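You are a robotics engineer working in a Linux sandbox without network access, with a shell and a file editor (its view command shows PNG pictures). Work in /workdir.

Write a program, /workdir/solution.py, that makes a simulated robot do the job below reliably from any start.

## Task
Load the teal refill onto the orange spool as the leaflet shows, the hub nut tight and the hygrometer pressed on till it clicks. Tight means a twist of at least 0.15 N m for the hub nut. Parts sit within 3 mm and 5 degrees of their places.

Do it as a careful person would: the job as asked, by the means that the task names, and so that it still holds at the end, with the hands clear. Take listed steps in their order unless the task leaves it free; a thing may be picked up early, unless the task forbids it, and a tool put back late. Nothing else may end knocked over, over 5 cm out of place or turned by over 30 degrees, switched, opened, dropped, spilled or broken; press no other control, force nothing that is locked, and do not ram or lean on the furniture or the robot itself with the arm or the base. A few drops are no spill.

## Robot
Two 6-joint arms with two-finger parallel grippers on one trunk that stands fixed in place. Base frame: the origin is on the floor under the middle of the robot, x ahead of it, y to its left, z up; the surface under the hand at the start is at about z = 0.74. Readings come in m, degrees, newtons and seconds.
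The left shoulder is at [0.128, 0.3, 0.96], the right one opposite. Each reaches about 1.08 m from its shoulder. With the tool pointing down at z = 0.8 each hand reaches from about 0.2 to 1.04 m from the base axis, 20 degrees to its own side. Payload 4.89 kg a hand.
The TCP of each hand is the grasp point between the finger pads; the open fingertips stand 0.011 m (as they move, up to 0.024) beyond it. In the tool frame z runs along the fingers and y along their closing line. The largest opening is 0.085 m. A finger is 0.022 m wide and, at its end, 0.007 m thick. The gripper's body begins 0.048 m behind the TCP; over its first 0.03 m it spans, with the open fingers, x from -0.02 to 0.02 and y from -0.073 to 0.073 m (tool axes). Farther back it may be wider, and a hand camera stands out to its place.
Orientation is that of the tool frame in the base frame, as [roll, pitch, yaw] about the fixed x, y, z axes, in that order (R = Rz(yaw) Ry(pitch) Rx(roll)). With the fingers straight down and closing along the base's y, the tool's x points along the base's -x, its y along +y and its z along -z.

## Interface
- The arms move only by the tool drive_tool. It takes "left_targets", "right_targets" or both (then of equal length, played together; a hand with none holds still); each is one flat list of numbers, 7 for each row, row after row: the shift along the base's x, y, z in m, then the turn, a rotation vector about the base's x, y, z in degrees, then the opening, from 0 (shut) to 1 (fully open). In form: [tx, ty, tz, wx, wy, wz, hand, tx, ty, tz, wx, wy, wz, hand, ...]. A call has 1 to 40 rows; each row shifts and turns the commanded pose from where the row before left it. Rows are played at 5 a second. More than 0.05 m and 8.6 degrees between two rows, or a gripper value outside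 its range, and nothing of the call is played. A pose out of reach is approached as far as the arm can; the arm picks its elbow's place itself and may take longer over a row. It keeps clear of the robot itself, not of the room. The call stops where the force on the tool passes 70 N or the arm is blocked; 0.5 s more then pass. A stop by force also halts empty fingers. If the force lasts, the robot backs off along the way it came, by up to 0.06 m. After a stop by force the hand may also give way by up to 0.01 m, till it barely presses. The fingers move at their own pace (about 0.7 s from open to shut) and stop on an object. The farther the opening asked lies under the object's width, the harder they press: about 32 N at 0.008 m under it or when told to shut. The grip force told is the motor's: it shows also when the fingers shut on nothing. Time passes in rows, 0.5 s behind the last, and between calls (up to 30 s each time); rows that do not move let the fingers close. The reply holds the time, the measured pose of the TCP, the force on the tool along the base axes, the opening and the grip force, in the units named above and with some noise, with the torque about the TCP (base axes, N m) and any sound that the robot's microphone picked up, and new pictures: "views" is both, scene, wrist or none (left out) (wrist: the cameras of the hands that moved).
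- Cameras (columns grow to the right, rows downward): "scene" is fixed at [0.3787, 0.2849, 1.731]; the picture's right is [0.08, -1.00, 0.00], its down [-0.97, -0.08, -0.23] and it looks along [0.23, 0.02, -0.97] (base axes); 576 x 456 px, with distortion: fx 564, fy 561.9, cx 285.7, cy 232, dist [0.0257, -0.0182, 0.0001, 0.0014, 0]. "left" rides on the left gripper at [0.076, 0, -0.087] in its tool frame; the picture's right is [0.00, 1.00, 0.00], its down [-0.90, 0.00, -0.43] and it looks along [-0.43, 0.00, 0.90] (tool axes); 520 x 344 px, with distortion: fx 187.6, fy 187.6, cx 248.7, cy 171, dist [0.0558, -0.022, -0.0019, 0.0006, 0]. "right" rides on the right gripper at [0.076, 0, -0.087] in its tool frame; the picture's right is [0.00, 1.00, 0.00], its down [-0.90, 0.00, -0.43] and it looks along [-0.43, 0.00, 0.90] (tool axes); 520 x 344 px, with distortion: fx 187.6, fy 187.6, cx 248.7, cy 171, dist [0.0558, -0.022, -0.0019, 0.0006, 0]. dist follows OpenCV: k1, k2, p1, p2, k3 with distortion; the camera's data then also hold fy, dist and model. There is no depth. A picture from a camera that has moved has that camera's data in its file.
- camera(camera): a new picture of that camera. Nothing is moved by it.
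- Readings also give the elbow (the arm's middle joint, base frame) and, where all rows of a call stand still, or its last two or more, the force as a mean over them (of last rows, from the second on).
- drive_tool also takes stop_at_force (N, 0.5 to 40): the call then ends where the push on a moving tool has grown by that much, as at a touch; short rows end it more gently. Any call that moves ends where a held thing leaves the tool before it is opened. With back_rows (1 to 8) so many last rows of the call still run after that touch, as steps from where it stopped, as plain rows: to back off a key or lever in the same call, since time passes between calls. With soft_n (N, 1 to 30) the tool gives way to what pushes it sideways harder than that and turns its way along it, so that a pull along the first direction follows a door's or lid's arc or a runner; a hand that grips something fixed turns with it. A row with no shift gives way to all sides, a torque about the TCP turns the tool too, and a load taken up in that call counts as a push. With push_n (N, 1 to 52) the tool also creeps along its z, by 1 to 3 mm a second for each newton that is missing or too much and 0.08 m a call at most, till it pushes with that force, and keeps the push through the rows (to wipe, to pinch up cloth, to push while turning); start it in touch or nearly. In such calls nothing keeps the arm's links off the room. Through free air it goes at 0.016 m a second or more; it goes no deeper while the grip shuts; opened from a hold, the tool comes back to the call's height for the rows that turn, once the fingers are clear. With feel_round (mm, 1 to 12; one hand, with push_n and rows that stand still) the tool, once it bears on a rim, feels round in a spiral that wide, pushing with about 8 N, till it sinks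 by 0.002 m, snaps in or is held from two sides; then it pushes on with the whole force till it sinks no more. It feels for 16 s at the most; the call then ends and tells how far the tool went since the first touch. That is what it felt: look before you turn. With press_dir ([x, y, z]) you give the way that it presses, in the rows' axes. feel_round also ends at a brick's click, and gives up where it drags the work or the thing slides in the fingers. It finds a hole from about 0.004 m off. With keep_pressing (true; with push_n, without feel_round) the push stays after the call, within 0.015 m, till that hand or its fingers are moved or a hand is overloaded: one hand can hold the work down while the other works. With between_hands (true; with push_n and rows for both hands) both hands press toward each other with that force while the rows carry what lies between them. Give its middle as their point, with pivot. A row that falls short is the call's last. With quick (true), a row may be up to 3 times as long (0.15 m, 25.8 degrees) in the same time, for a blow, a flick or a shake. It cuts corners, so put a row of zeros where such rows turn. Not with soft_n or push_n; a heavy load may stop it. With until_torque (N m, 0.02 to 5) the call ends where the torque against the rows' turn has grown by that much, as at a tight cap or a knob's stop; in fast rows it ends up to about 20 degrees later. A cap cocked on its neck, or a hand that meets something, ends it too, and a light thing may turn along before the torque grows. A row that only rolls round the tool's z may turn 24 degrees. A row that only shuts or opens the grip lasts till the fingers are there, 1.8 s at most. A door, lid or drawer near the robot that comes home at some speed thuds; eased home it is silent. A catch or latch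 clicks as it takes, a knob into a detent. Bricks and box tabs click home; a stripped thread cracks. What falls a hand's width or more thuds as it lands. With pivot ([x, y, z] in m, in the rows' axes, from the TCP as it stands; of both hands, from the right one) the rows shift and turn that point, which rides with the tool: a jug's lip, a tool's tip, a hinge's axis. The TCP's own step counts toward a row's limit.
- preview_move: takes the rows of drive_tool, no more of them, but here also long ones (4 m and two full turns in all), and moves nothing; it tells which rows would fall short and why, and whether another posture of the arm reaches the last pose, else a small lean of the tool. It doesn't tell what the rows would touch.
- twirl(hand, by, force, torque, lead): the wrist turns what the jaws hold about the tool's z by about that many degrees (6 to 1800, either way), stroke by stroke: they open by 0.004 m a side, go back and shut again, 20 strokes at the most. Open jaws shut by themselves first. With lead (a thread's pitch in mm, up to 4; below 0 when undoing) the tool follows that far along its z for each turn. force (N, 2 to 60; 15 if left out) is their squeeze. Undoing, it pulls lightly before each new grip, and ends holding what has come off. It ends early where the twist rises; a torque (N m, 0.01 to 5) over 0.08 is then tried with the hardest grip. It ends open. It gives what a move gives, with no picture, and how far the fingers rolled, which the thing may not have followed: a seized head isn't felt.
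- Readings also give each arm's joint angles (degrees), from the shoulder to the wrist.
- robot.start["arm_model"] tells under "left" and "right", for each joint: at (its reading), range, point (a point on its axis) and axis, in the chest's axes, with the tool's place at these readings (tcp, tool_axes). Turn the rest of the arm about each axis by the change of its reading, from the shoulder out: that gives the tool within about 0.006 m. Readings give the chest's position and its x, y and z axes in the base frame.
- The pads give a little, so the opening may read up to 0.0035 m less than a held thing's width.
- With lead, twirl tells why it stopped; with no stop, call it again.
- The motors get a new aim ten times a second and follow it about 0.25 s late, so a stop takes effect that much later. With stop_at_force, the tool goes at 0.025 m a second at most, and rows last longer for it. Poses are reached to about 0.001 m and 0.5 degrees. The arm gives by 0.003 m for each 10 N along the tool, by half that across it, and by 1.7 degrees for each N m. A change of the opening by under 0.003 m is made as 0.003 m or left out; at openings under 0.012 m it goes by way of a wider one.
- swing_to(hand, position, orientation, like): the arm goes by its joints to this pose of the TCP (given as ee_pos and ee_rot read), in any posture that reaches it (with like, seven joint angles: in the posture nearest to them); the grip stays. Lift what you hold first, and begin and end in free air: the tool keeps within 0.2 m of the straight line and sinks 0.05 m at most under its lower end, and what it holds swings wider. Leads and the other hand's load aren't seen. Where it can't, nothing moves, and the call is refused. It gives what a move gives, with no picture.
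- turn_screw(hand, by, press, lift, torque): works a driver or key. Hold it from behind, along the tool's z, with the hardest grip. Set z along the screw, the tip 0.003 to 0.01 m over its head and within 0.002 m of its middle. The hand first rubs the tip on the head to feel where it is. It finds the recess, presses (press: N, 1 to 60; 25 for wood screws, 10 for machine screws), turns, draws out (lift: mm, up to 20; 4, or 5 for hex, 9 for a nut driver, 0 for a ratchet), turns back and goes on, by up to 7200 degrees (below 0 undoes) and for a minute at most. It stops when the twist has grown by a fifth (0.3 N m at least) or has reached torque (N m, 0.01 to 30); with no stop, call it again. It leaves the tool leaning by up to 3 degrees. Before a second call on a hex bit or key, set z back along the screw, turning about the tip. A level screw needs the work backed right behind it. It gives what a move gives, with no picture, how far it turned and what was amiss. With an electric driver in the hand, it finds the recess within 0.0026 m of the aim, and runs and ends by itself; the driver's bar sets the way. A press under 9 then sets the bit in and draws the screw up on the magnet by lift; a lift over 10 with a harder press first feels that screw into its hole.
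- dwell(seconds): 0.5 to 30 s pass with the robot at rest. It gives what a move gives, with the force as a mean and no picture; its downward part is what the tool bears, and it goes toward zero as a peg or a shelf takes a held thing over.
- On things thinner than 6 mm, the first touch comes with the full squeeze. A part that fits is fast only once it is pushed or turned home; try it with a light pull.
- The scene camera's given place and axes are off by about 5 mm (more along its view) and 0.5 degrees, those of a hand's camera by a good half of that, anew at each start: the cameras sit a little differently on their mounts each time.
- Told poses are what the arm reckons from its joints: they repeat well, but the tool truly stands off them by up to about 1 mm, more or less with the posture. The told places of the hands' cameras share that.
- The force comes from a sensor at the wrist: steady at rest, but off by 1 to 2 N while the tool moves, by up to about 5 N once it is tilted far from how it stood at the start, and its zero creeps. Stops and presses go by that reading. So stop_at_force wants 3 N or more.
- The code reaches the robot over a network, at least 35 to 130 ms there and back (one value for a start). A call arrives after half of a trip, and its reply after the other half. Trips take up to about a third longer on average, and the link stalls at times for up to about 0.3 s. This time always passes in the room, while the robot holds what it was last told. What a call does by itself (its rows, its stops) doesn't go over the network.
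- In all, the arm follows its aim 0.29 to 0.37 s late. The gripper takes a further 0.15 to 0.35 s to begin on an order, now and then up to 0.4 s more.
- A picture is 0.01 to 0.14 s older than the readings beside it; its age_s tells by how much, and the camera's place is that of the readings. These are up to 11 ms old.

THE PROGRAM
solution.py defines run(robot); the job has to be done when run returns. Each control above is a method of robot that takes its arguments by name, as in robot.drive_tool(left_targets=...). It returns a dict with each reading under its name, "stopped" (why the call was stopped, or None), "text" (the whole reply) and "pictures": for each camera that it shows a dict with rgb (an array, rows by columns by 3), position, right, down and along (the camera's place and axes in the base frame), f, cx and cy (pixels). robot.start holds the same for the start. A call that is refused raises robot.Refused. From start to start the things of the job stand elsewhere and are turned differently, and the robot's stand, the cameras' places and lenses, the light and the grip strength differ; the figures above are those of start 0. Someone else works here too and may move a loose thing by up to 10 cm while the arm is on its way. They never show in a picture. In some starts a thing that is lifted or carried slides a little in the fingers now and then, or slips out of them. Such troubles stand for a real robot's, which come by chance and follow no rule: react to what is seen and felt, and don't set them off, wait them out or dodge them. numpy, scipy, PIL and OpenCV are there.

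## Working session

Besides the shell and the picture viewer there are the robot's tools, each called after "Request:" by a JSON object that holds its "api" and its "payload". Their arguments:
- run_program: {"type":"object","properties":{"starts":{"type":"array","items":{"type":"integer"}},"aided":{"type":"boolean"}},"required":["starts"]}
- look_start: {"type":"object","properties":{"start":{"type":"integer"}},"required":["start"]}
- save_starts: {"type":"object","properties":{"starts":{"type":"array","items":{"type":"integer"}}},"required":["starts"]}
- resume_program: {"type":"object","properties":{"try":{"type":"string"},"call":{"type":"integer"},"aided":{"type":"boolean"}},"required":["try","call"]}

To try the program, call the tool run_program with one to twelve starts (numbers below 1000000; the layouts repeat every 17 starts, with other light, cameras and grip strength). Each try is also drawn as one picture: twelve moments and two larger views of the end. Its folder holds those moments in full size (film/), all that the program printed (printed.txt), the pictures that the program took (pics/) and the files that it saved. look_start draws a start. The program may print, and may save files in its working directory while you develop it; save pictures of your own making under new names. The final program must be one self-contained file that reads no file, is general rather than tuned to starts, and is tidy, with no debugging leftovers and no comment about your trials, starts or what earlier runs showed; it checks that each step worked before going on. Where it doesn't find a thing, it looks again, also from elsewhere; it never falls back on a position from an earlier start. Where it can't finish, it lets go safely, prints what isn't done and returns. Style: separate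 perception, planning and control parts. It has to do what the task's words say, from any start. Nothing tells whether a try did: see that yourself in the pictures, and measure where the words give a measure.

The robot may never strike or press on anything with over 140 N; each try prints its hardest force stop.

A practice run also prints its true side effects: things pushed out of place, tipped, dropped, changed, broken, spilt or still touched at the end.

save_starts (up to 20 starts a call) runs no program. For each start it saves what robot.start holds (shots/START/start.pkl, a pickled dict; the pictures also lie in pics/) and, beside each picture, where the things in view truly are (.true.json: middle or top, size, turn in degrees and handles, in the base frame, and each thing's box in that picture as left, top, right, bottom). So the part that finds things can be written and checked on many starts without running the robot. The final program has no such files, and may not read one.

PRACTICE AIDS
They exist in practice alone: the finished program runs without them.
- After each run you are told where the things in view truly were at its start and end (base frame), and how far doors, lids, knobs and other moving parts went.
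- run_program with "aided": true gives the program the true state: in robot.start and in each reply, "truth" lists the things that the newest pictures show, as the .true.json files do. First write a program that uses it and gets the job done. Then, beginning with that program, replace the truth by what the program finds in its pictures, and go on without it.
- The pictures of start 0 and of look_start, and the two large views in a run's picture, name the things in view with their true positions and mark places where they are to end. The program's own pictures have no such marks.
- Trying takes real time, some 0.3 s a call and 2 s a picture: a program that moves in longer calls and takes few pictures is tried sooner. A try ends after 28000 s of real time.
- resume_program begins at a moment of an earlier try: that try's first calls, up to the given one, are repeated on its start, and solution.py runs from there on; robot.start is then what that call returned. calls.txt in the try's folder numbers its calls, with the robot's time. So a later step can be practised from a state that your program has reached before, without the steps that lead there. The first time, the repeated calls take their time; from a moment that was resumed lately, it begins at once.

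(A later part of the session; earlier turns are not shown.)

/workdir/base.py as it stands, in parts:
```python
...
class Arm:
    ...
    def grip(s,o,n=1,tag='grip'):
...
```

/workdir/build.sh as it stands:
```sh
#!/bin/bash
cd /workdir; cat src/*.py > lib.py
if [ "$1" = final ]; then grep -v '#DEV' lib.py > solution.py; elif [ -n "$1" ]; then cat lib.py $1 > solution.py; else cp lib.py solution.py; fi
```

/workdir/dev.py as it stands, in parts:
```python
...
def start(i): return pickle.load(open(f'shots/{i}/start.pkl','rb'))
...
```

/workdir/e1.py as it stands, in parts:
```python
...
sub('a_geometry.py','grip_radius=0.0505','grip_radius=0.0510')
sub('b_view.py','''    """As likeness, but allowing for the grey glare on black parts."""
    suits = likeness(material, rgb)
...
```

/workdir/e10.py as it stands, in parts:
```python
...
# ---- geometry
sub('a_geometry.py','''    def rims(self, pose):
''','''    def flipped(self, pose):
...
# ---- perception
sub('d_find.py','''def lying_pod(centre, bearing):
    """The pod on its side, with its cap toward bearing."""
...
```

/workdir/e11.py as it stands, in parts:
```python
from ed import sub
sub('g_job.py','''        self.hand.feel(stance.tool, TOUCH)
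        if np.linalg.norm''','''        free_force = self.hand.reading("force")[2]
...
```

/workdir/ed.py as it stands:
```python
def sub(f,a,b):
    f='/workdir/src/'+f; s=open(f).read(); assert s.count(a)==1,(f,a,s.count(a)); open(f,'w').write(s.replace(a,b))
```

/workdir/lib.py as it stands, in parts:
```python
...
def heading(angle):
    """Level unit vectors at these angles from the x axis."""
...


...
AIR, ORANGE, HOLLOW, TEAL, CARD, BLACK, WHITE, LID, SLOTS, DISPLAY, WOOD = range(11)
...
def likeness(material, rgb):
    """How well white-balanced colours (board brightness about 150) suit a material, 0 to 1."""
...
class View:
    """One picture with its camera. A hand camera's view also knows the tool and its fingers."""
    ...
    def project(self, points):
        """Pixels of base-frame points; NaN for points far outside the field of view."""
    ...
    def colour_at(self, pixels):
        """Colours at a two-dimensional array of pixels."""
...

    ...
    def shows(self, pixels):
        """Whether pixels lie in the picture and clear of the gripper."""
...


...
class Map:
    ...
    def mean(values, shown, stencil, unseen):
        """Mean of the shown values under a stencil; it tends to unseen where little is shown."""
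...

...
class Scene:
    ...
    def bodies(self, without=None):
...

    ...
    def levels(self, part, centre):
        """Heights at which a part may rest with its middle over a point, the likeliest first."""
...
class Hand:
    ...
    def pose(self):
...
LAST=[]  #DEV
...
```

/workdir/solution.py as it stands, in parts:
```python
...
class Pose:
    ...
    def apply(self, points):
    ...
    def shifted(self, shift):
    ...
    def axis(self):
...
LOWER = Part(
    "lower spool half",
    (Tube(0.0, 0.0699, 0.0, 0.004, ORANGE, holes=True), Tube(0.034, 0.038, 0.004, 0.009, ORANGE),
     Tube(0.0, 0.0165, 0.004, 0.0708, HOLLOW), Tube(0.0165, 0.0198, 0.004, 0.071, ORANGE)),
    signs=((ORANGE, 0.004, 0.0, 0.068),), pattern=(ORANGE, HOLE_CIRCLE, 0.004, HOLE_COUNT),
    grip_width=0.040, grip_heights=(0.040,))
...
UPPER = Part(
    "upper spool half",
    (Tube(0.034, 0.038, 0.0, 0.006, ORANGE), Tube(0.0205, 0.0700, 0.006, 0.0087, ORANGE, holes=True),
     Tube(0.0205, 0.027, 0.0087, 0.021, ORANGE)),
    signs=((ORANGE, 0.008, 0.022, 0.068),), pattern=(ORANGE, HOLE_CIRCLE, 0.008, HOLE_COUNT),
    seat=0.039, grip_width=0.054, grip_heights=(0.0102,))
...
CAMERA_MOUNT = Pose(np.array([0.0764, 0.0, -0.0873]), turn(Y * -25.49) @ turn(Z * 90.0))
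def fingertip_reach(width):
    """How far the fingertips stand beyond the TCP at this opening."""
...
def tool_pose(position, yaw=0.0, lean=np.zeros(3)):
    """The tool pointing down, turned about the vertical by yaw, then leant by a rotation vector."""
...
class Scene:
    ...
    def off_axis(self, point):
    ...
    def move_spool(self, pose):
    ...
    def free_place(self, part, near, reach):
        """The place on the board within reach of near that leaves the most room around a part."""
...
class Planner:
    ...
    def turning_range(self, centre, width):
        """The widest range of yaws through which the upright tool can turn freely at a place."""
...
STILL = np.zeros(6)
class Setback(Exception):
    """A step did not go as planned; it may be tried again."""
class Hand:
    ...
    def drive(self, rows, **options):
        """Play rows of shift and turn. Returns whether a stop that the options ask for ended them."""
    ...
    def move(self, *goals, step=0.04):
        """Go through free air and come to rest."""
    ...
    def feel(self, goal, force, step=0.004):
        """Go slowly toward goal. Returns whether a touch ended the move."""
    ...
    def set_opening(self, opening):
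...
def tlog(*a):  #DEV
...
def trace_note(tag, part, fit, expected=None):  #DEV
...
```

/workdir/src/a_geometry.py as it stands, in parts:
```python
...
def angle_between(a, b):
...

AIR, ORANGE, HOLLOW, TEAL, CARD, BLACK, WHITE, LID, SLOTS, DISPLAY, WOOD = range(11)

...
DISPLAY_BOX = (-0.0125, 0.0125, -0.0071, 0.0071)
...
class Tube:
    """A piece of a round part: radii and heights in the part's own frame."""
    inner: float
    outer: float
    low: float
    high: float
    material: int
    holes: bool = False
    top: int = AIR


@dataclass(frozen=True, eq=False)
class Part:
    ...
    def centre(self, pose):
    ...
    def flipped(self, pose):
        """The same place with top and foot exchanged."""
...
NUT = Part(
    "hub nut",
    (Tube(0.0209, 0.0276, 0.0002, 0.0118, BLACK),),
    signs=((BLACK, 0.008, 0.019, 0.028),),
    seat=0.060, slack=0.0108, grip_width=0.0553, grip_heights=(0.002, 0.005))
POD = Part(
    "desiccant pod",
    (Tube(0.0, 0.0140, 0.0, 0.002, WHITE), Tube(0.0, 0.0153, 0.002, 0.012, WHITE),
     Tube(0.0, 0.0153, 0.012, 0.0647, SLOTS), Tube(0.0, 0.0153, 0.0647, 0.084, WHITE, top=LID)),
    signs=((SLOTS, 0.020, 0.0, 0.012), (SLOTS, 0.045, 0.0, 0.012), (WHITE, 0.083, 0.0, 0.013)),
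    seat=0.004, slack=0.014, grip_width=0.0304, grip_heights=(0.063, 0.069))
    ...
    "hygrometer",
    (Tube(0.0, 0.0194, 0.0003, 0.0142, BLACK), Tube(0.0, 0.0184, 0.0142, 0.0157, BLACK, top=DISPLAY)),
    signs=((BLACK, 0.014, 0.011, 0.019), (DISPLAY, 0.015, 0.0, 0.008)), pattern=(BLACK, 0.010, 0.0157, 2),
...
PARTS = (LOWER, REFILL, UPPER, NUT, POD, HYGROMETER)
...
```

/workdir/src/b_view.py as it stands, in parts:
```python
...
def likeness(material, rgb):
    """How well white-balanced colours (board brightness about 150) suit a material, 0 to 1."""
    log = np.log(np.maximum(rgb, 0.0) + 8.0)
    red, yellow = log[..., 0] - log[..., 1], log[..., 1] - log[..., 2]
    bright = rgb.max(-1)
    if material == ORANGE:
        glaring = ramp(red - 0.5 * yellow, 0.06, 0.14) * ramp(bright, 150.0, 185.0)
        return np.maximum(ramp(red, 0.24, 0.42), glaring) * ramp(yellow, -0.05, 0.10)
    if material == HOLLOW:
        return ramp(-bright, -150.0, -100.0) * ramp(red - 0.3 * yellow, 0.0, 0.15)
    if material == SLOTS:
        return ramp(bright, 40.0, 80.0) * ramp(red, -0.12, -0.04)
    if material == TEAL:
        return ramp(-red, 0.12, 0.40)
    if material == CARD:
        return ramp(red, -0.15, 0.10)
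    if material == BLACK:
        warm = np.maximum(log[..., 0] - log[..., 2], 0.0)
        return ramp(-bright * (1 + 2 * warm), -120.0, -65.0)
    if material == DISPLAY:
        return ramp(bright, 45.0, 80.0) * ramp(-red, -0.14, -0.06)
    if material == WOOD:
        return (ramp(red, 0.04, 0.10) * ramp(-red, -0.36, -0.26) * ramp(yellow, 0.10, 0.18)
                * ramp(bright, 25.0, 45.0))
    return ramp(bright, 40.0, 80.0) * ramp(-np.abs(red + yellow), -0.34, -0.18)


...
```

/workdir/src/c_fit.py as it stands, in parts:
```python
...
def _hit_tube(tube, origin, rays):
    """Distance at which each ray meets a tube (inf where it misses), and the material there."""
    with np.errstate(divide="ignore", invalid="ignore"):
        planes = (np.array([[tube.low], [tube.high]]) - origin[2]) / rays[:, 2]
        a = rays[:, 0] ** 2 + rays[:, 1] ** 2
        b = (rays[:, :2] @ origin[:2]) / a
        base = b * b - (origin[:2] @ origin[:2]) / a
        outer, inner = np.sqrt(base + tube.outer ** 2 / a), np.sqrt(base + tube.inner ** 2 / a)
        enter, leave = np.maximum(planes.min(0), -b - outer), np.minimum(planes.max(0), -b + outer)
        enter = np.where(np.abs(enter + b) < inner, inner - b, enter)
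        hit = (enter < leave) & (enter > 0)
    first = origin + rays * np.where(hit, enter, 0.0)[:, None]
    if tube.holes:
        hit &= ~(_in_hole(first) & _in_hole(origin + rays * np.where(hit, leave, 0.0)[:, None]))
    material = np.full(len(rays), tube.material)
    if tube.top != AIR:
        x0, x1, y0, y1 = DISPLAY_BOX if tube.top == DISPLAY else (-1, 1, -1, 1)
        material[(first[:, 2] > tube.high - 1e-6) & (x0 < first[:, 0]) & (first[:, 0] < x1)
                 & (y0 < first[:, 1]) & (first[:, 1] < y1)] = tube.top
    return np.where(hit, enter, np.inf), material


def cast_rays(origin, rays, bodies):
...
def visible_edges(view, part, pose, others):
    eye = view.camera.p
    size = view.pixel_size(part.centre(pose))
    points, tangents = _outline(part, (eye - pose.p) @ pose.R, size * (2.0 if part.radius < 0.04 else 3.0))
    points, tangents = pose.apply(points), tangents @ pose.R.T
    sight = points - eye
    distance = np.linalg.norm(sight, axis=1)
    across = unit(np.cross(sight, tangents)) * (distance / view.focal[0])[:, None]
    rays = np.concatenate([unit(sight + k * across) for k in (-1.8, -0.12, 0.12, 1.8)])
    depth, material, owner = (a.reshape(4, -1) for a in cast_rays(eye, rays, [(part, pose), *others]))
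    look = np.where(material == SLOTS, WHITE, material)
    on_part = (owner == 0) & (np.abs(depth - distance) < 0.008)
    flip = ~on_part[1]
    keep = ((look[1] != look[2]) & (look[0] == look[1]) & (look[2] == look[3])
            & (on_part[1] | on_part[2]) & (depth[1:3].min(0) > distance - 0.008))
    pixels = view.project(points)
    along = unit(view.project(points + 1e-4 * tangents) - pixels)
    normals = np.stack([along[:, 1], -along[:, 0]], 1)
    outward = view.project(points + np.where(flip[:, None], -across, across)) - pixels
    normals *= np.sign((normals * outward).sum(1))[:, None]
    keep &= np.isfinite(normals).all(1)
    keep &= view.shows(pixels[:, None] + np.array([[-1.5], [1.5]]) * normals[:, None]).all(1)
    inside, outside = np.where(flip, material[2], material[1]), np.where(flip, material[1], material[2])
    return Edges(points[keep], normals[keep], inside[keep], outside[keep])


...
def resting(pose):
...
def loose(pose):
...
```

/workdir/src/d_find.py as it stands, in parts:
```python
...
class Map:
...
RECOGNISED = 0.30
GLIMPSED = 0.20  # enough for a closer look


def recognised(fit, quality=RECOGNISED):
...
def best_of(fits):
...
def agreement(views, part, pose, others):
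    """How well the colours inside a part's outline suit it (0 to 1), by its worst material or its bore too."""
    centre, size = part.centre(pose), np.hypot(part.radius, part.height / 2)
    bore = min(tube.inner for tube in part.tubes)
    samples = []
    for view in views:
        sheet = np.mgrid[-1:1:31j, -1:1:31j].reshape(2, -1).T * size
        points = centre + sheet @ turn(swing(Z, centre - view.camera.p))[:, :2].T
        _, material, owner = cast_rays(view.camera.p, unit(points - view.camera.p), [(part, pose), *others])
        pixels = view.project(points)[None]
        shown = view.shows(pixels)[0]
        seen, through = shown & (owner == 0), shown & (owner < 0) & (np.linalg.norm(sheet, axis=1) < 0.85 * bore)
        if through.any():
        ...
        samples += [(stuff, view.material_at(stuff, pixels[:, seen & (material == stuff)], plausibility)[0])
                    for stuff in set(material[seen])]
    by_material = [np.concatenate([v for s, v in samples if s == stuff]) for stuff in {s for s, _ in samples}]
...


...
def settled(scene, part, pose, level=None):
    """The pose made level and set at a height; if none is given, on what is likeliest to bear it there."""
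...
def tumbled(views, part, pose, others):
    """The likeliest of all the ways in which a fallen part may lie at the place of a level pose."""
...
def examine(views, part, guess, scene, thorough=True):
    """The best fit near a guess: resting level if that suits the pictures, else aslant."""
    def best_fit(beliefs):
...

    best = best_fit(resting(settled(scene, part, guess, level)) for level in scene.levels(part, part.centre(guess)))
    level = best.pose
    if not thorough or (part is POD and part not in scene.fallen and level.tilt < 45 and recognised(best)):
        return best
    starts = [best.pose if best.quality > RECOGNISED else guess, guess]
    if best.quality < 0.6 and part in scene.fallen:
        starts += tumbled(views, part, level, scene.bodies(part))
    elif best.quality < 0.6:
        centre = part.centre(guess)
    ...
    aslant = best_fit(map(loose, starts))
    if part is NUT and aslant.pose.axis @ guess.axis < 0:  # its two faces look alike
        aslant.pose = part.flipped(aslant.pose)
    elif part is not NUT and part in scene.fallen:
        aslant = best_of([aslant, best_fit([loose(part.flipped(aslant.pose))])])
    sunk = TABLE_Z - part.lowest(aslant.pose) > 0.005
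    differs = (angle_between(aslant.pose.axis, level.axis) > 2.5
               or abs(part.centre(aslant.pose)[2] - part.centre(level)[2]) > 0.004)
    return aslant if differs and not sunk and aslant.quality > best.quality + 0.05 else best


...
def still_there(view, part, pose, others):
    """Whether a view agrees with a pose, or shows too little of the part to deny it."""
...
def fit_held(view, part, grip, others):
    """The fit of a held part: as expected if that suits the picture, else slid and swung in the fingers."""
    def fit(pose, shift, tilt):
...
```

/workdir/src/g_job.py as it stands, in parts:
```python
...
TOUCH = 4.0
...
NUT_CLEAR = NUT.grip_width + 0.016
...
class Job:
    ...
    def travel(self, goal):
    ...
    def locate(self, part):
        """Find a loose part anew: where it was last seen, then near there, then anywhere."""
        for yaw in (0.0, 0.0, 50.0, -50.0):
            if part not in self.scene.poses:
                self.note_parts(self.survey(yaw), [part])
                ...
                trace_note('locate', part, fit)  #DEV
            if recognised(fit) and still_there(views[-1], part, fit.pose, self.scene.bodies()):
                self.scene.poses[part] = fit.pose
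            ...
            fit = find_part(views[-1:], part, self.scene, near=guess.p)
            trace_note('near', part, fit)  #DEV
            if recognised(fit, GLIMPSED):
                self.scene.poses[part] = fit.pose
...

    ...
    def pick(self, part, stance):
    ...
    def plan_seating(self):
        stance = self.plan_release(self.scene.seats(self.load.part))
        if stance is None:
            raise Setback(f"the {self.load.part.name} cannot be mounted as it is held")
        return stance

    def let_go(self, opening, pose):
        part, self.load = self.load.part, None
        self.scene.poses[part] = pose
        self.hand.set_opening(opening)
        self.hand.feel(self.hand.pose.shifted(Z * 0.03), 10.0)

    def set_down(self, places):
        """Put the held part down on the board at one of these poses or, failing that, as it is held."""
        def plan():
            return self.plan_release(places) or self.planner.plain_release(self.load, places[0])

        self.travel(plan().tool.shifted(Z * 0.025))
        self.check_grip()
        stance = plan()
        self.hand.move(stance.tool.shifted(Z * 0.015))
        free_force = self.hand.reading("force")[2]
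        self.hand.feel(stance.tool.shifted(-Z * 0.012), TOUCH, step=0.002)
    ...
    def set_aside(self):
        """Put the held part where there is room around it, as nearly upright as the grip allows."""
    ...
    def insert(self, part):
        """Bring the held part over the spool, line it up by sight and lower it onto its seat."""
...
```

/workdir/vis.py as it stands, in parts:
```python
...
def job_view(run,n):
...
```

View /workdir/v/x.png

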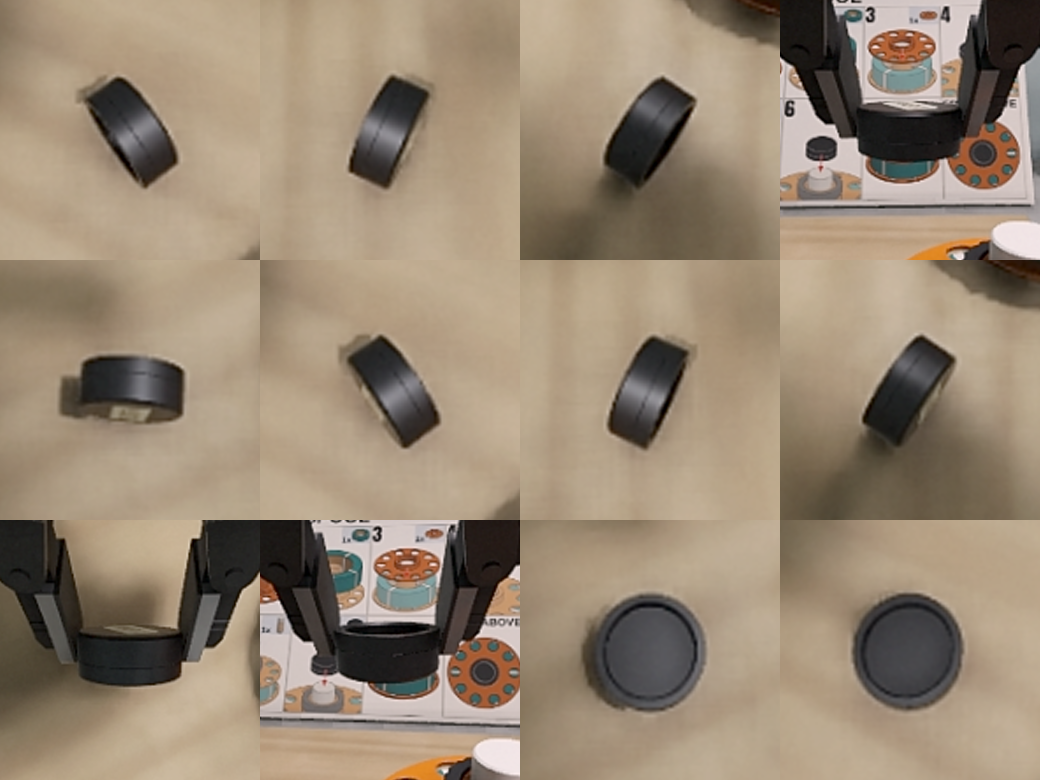

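```bash
cd /workdir && cat > e12.py <<'E'
from ed import sub
sub('a_geometry.py','SLOTS, DISPLAY, WOOD = range(11)','SLOTS, DISPLAY, MIRROR, WOOD = range(12)')
sub('c_fit.py','''        x0, x1, y0, y1 = DISPLAY_BOX if tube.top == DISPLAY else (-1, 1, -1, 1)
        material[(first[:, 2] > tube.high - 1e-6) & (x0 < first[:, 0]) & (first[:, 0] < x1)
                 & (y0 < first[:, 1]) & (first[:, 1] < y1)] = tube.top
''','''        x0, x1, y0, y1 = DISPLAY_BOX if tube.top == DISPLAY else (-1, 1, -1, 1)
        on_top = first[:, 2] > tube.high - 1e-6
        material[on_top & (x0 < first[:, 0]) & (first[:, 0] < x1) & (y0 < first[:, 1]) & (first[:, 1] < y1)] = tube.top
        if tube.top == DISPLAY:  # seen at a grazing angle, its glass shows whatever lies beyond
            material[on_top & (rays[:, 2] > -0.35)] = MIRROR
''')
sub('c_fit.py','''    keep = ((look[1] != look[2]) & (look[0] == look[1]) & (look[2] == look[3])
''','''    keep = ((look[1] != look[2]) & (look[0] == look[1]) & (look[2] == look[3]) & (look != MIRROR).all(0)
''')
sub('d_find.py','for stuff in set(material[seen])]','for stuff in set(material[seen]) - {MIRROR}]')
sub('d_find.py','''    best = best_fit(resting(settled(scene, part, guess, level)) for level in scene.levels(part, part.centre(guess)))
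    level = best.pose
    if not thorough or (part is POD and part not in scene.fallen and level.tilt < 45 and recognised(best)):
        return best
''','''    def level_fit(pose):
        return best_fit(resting(settled(scene, part, pose, level)) for level in scene.levels(part, part.centre(pose)))

    best, fallen = level_fit(guess), part in scene.fallen
    if not thorough or (part is POD and not fallen and guess.tilt < 45 and recognised(best)):
        return best
''')
sub('d_find.py','''    if best.quality < 0.6 and part in scene.fallen:
        starts += tumbled(views, part, level, scene.bodies(part))''','''    if best.quality < 0.6 and fallen:
        starts += tumbled(views, part, best.pose, scene.bodies(part))''')
sub('d_find.py','''    if part is NUT and aslant.pose.axis @ guess.axis < 0:  # its two faces look alike
        aslant.pose = part.flipped(aslant.pose)
    elif part is not NUT and part in scene.fallen:
        aslant = best_of([aslant, best_fit([loose(part.flipped(aslant.pose))])])
''','''    if fallen:  # top and foot may look alike: hold to the guess unless the pictures deny it
        both = aslant, best_fit([loose(part.flipped(aslant.pose))])
        kept, other = sorted(both, key=lambda fit: angle_between(fit.pose.axis, guess.axis))
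        aslant = other if part is not NUT and other.quality > kept.quality + 0.1 else kept
        best = best_of([best, level_fit(aslant.pose)])
''')
sub('d_find.py','''    differs = (angle_between(aslant.pose.axis, level.axis) > 2.5
               or abs(part.centre(aslant.pose)[2] - part.centre(level)[2]) > 0.004)''','''    differs = (angle_between(aslant.pose.axis, best.pose.axis) > 2.5
               or abs(part.centre(aslant.pose)[2] - part.centre(best.pose)[2]) > 0.004)''')
E
python e12.py && ./build.sh && cat > t36.py <<'E'
# offline replay of locate (run:part:views) from the pose believed before, or of held fits (run:held:n)
from vis import *
import sys
byname={p.name.split()[-1]:p for p in PARTS}
for a in sys.argv[1:]:
    run,pn,ns=a.split(':')[:3]; J=[job_view(run,n) for n in ns.split(',')]
    if pn=='held':
        v,sc,load,T=J[0]; part=load.part; f=fit_held(v,part,load.grip,sc.bodies()); t=T[part.name]
        print(a,f'q{f.quality:.2f} n{f.count} tilt {f.pose.tilt:.0f} true {t["tilt"]}',np.round(1000*(part.centre(f.pose)-t['centre']),1),[round(x.quality,2) for x in LAST]); continue
    part=byname[pn]; views=[j[0] for j in J]; sc=J[-1][1]; T={}
    for j in J: T.update(j[3])
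    t=T[part.name]; sc.poses.pop(part,None); sc.fallen={part}
    v,_,load,_=job_view(run,a.split(':')[3]); guess=settled(sc,part,v.tool@load.grip)
    f=examine(views,part,guess,sc)
    print(a,f'q{f.quality:.2f} n{f.count} tilt {f.pose.tilt:.0f} true {t["tilt"]} vs guess {angle_between(f.pose.axis,guess.axis):.0f}',np.round(1000*(part.centre(f.pose)-t['centre']),1))
E
R=023_start60; S=023_start68; python t36.py $R:held:{82,88,89,97,103,110} $S:held:{112,118,119,120} $R:hygrometer:83,84:82 $R:hygrometer:83,84,85,86:82 $R:hygrometer:98,99:97 $R:hygrometer:98,99,100,101:97 $R:hygrometer:105,106:104 $R:hygrometer:105,106,107,108:104 $S:hygrometer:113,114:112 $S:hygrometer:113,114,115,116:112 $S:hygrometer:122,123:121; grep -n -B12 -A3 "DROP hygrometer" runs/023_start60/trace.txt | grep -v '^[0-9]*-    ' | head -8 | cut -c1-170
```

```text
023_start60:held:82 q0.76 n52 tilt 90 true 90 [ 0.6 -0.1  0.2] [0.76, 0.95]
023_start60:held:88 q0.92 n42 tilt 0 true 1 [1.  0.3 0.3] [0.92, 0.95]
023_start60:held:89 q0.62 n75 tilt 90 true 64 [-1.3  1.  -6.2] [0.62, 0.69]
023_start60:held:97 q0.83 n66 tilt 90 true 90 [-0.2  0.2  0.8] [0.83, 0.88]
023_start60:held:103 q0.92 n42 tilt 4 true 179 [2.4 1.2 0.5] [0.72, 0.92]
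023_start60:held:110 q0.92 n62 tilt 106 true 107 [-1.2  1.   0.7] [0.49, 0.92]
023_start68:held:112 q0.82 n76 tilt 90 true 90 [-1.1  0.7  0.4] [0.82, 0.84]
023_start68:held:118 q0.81 n44 tilt 0 true 175 [1.8 0.5 0.7] [0.81, 0.74]
023_start68:held:119 q0.93 n42 tilt 7 true 179 [-0.8  0.   0.4] [0.51, 0.93]
023_start68:held:120 q0.78 n43 tilt 0 true 179 [ 2.7  0.9 -0.7] [0.78, 0.92]
023_start60:hygrometer:83,84:82 q0.82 n147 tilt 90 true 90 vs guess 1 [-0.1 -0.2 -0.6]
023_start60:hygrometer:83,84,85,86:82 q0.82 n269 tilt 90 true 90 vs guess 0 [-0.1 -0.1 -0.6]
023_start60:hygrometer:98,99:97 q0.87 n92 tilt 90 true 90 vs guess 0 [ 0.2 -0.5 -0.6]
023_start60:hygrometer:98,99,100,101:97 q0.81 n215 tilt 90 true 90 vs guess 1 [ 0.  -0.4 -0.5]
023_start60:hygrometer:105,106:104 q0.02 n142 tilt 90 true 180 vs guess 40 [ 15.4 -16.4  11.4]
023_start60:hygrometer:105,106,107,108:104 q0.29 n224 tilt 90 true 180 vs guess 179 [ 2.3 -3.4 11.4]
023_start68:hygrometer:113,114:112 q0.81 n90 tilt 90 true 90 vs guess 0 [ 0.2  1.  -0.6]
023_start68:hygrometer:113,114,115,116:112 q0.70 n247 tilt 90 true 90 vs guess 0 [ 0.3  0.8 -0.7]
023_start68:hygrometer:122,123:121 q0.86 n113 tilt 180 true 180 vs guess 90 [-0.2  0.9 -0.2]
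225-[66] locate hygrometer q0.00 n190 c[0.6914 0.3577 0.7568] tilt 0.0 yaw -9 | ERR [ 36.4 -80.3  -0.1] true tilt 0 yaw 173.0
226-[66] near hygrometer q0.73 n93 c[0.6539 0.4388 0.7569] tilt 0.0 yaw -6 | ERR [-1.1  0.8 -0.1] true tilt 0 yaw 173.0
229-[68] locate hygrometer q0.78 n191 c[0.6549 0.438  0.7569] tilt 0.0 yaw -6 | ERR [-0.1 -0.  -0.1] true tilt 0 yaw 173.0
230-grasp [0.6549 0.438  0.7746] y4 l0 o0.063 c0.00
237:DROP hygrometer ([0.656, 0.439, 0.757], 0)
--
242-[71] locate hygrometer q0.00 n189 c[0.623  0.4203 0.7569] tilt 0.0 yaw -9 | ERR [-33.  -18.7  -0.1] true tilt 0 yaw 175.0
243-[71] near hygrometer q0.89 n64 c[0.6544 0.4399 0.7592] tilt 176.4 yaw 138 | ERR [-1.6  0.9  2.2] true tilt 0 yaw 175.0
```

```bash
cd /workdir && cat > t37.py <<'E'
from vis import *
import collections,os
out=collections.defaultdict(list)
for run in sorted(glob.glob('runs/02[013]_*')):
    for f in sorted(glob.glob(run+'/view*.pkl'))[::2]:
        d=pickle.load(open(f,'rb')); t=[t for t in d['truth'] or [] if t['name']=='hygrometer']
        if not t or t[0]['tilt'] not in(0,180) or d['load'] or d['error'] is None: continue
        t=t[0]; v=View(d['picture'],d['error'],d['width']); c=np.array(t['centre'])
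        if np.linalg.norm(v.camera.p-c)>0.27 or angle_between(v.camera.p-c,Z)>35: continue
        pts=c+Z*(0.008 if t['tilt']==0 else 0.002)+0.005*heading(np.arange(0,360,30.)); px=v.project(pts)[None]
        if not v.shows(px).all(): continue
        rgb=v.colour_at(px)[0]; out[run[5:],t['tilt']].append((rgb.max(-1).mean(),likeness(BLACK,rgb).mean()))
for k,a in sorted(out.items(),key=lambda x:x[0][1]): a=np.array(a); print(k,len(a),np.percentile(a[:,0],[0,50,100]).round(),np.percentile(a[:,1],[0,50,100]).round(2))
E
python t37.py;  sed -n 243,262p runs/023_start60/trace.txt | grep -v '^    ' | cut -c1-170; grep -B6 -A1 "did not get round" runs/023_start60/trace.txt | head; grep -n "^grasp" runs/023_start60/trace.txt | sed -n 8,10p
```

```text
('020_start52', 0) 4 [143. 166. 223.] [0.   0.04 0.1 ]
('020_start53', 0) 5 [148. 174. 180.] [0.03 0.09 0.2 ]
('020_start54', 0) 6 [155. 166. 181.] [0.   0.02 0.05]
('020_start56', 0) 9 [140. 176. 220.] [0.   0.01 0.04]
('020_start60', 0) 10 [ 72. 158. 182.] [0.08 0.19 0.74]
('020_start62', 0) 5 [160. 163. 176.] [0.01 0.02 0.04]
('020_start64', 0) 8 [ 93. 172. 181.] [0.   0.02 0.46]
('021_start57', 0) 1 [166. 166. 166.] [0.01 0.01 0.01]
('021_start63', 0) 8 [101. 155. 165.] [0.   0.02 0.33]
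('021_start64', 0) 8 [ 93. 149. 173.] [0.01 0.07 0.47]
('021_start66', 0) 17 [162. 171. 175.] [0.   0.01 0.03]
('021_start68', 0) 5 [ 61. 155. 158.] [0.   0.03 0.94]
('023_start53', 0) 4 [150. 167. 178.] [0.   0.07 0.12]
('023_start57', 0) 13 [ 83. 153. 164.] [0.   0.06 0.59]
('023_start60', 0) 9 [110. 154. 168.] [0.04 0.16 0.25]
('023_start61', 0) 5 [ 82. 142. 166.] [0.01 0.06 0.58]
('023_start63', 0) 11 [101. 150. 160.] [0.   0.02 0.39]
('023_start64', 0) 13 [ 92. 170. 182.] [0.   0.04 0.49]
('023_start66', 0) 5 [163. 170. 182.] [0.   0.   0.03]
('023_start68', 0) 10 [ 76. 148. 156.] [0.01 0.05 0.63]
('021_start63', 180) 1 [27. 27. 27.] [1. 1. 1.]
('023_start60', 180) 24 [28. 46. 77.] [0.78 1.   1.  ]
('023_start66', 180) 3 [35. 49. 54.] [1. 1. 1.]
('023_start68', 180) 16 [16. 47. 78.] [0.76 1.   1.  ]
[71] near hygrometer q0.89 n64 c[0.6544 0.4399 0.7592] tilt 176.4 yaw 138 | ERR [-1.6  0.9  2.2] true tilt 0 yaw 175.0
[73] locate hygrometer q0.80 n191 c[0.6557 0.4394 0.7588] tilt 0.1 yaw 175 | ERR [-0.3  0.4  1.8] true tilt 0 yaw 175.0
grasp [0.6558 0.4394 0.7765] y5 l0 o0.063 c0.01
DROP hygrometer ([0.576, 0.439, 0.757], 180)
[76] locate hygrometer q0.07 n146 c[0.5393 0.3939 0.825 ] tilt 92.8 yaw 58 | ERR [-36.7 -45.1  68. ] true tilt 180 yaw 152.0
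[76] near hygrometer q0.97 n51 c[0.5752 0.4392 0.7571] tilt 178.5 yaw -166 | ERR [-0.8  0.2  0.1] true tilt 180 yaw 152.0
174:grasp [0.6743 0.2306 0.7793] y-63 l0 o0.054 c0.06
193:grasp [0.6325 0.4367 0.7784] y-59 l45 o0.054 c0.60
217:grasp [0.6914 0.3577 0.7746] y1 l0 o0.063 c0.00
```

```bash
cd /workdir && cat > e13.py <<'E'
from ed import sub
sub('a_geometry.py','SLOTS, DISPLAY, MIRROR, WOOD = range(12)','SLOTS, DISPLAY, MIRROR, RECESS, WOOD = range(13)')
sub('a_geometry.py','''    top: int = AIR
''','''    top: int = AIR
    foot: int = AIR
''')
sub('a_geometry.py','(Tube(0.0, 0.0194, 0.0003, 0.0142, BLACK), ','(Tube(0.0, 0.0194, 0.0003, 0.0142, BLACK, foot=RECESS), ')
sub('b_view.py','''    if material == BLACK:
        warm''','''    if material in (BLACK, RECESS):
        warm''')
sub('c_fit.py','''            material[on_top & (rays[:, 2] > -0.35)] = MIRROR
''','''            material[on_top & (rays[:, 2] > -0.35)] = MIRROR
    if tube.foot != AIR:
        material[np.linalg.norm(first - Z * tube.low, axis=1) < 0.007] = tube.foot
''')
sub('c_fit.py','look = np.where(material == SLOTS, WHITE, material)','look = np.select([material == SLOTS, material == RECESS], [WHITE, BLACK], material)')
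E
python e13.py && ./build.sh && python t35.py 023_start60:hygrometer:71 023_start60:hygrometer:76 023_start60:hygrometer:106 021_start68:hygrometer:100 023_start60:hygrometer:99 | grep -v "q0.[012]"
```

```text
023_start60:hygrometer:71 true tilt 0 25.1s
     q0.84 n93 tilt 0 [-0.1  0.8 -0.1]
     q0.43 n51 tilt 52 [80.4 61.6  0.6]
     q0.42 n49 tilt 133 [ 89.9 151.6   4. ]
023_start60:hygrometer:76 true tilt 180 22.9s
     q0.34 n39 tilt 145 [154.9 131.1  12. ]
     q0.97 n51 tilt 180 [-0.7  0.3 -0.1]
     q0.34 n39 tilt 146 [153.7 123.5  13.3]
023_start60:hygrometer:106 true tilt 180 22.7s
     q0.43 n73 tilt 46 [  19.8 -168.    63.5]
     q0.91 n57 tilt 180 [-0.6  0.2 -0.1]
     q0.41 n51 tilt 61 [150.6 120.6  12.1]
021_start68:hygrometer:100 true tilt 122 21.2s
     q0.31 n38 tilt 86 [ 15.8 -10.3  49.6]
     q0.74 n34 tilt 121 [-0.2  1.3 -5.3]
023_start60:hygrometer:99 true tilt 90 23.3s
     q0.83 n48 tilt 90 [ 0.3 -0.6 -0.6]
     q0.40 n49 tilt 62 [145.8 138.5  -5.2]
     q0.83 n48 tilt 90 [ 0.3 -0.6 -0.6]
```

```bash
cd /workdir && cat > e14.py <<'E'
from ed import sub
sub('d_find.py','''GLIMPSED = 0.20  # enough for a closer look
''','''GLIMPSED = 0.20    # enough for a closer look
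CONVINCING = 0.45  # needed where a part may lie any way up, as more things then resemble it
''')
sub('g_job.py','''        for yaw in (0.0, 0.0, 50.0, -50.0):
            if part not in''','''        hint, proof = (CONVINCING, CONVINCING) if part in self.scene.fallen else (GLIMPSED, RECOGNISED)
        for yaw in (0.0, 0.0, 50.0, -50.0):
            if part not in''')
sub('g_job.py','''            if recognised(fit) and still_there(views[-1]''','''            if recognised(fit, proof) and still_there(views[-1]''')
sub('g_job.py','''            trace_note('near', part, fit)  #DEV
            if recognised(fit, GLIMPSED):''','''            trace_note('near', part, fit)  #DEV
            if recognised(fit, hint):''')
sub('g_job.py','''        if stance is None:
            raise Setback(f"the {part.name} is out of reach")
        self.pick(part, stance)
        self.set_aside()
        return False
''','''        if stance is None:
            if self.scene.off_axis(part.centre(self.scene.poses[part])) < UPPER.radius + part.radius + 0.02:
                self.slide_spool()
            raise Setback(f"the {part.name} is out of reach")
        self.pick(part, stance)
        self.set_aside()
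        return False

    def slide_spool(self):
        """Take the spool by the top of its hub and slide it to where there is more room around it."""
        whole, pose = self.scene.spool
        hub = pose.p + Z * (NUT.seat + 0.002 + fingertip_reach(LOWER.grip_width))
        tool = tool_pose(hub, np.mean(self.planner.turning_range(hub, NUT_CLEAR)))
        self.hand.opening = NUT_CLEAR
        self.travel(tool.shifted(Z * 0.04))
        if not self.hand.feel(tool, TOUCH):
            self.hand.set_opening(0.0)
            self.hand.feel(tool.shifted(self.scene.free_place(whole, pose.p, 0.04) - pose.p), 10.0)
            self.scene.move_spool(pose.shifted((self.hand.pose.p - hub) * [1, 1, 0]))
''')
E
python e14.py && cat > inject2.py <<'E'


def run(robot, _run=run):
    rng = np.random.default_rng(int(abs(robot.start["pictures"]["scene"]["position"][0]) * 1e6) + SEED)
    left = dict(TOSSES); insert, plan = Job.insert, Job.plan_grasp
    blocked = {PARTS[int(rng.choice([3, 5]))]: 3} if BLOCK else {}

    def inserting(self, part):
        if not left.get(part.name) or angle_between(self.load.grip.axis, -Z) > 20:
            return insert(self, part)
        left[part.name] -= 1
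        place = self.scene.free_place(part, self.scene.board.apply([-0.03, -0.03, 0]), 0.12)
        yaw = rng.uniform(-20, 20)
        tool = tool_pose(place + Z * rng.uniform(0.10, 0.13), yaw)
        self.travel(tool)
        self.hand.move(tool_pose(tool.p, yaw, rng.uniform(72, 88) * heading(yaw + 90) * SIGN))
        self.hand.set_opening(part.grip_width + 0.015); self.hand.drive([STILL] * 8)
        self.hand.move(tool.shifted(Z * 0.03)); self.hand.set_opening(0.0)
        r = robot.camera(camera='scene'); r2 = robot.camera(camera='left')
        t = [t for t in (r.get('truth') or []) + (r2.get('truth') or []) if t['name'] == part.name]
        print('DROP', part.name, t and (t[0]['centre'], t[0]['tilt']))
        tlog('DROP', part.name, t and (t[0]['centre'], t[0]['tilt']))
        raise Setback('inj')

    def planning(self, part, *a, **k):
        if blocked.get(part):
            blocked[part] -= 1
            if not blocked[part]:
                tlog('SLIDE'); self.slide_spool(); raise Setback('slid')
            return None
        return plan(self, part, *a, **k)
    Job.insert, Job.plan_grasp = inserting, planning
    _run(robot)


SEED, SIGN, BLOCK = 3, 1, True
ATTEMPTS = 20
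TOSSES = {"hub nut": 1, "desiccant pod": 1, "hygrometer": 2}
E
./build.sh inject2.py && python - <<'E'
from solution import *
for s in (1,-1):
    t=tool_pose([0.6,0.35,0.86],0,80*heading(90)*s); print(s,t.axis.round(2),t.apply(CAMERA_MOUNT.p).round(3),t.apply(-0.242*Z).round(3))
E
```

```text
1 [-0.98  0.   -0.17] [0.673 0.35  0.95 ] [0.838 0.35  0.902]
-1 [ 0.98 -0.   -0.17] [0.501 0.35  0.8  ] [0.362 0.35  0.902]
```

```bash
cd /workdir && sed -i 's/yaw = rng.uniform(-20, 20)/yaw = rng.uniform(-55, -45)/; s/self.scene.board.apply(\[-0.03, -0.03, 0\]), 0.12)/self.scene.board.apply([-0.04, 0.06, 0]), 0.04)/; s/rng.uniform(0.10, 0.13)/rng.uniform(0.11, 0.13)/' inject2.py && ./build.sh inject2.py && python -c "import solution"
```

```text
(no output)
```

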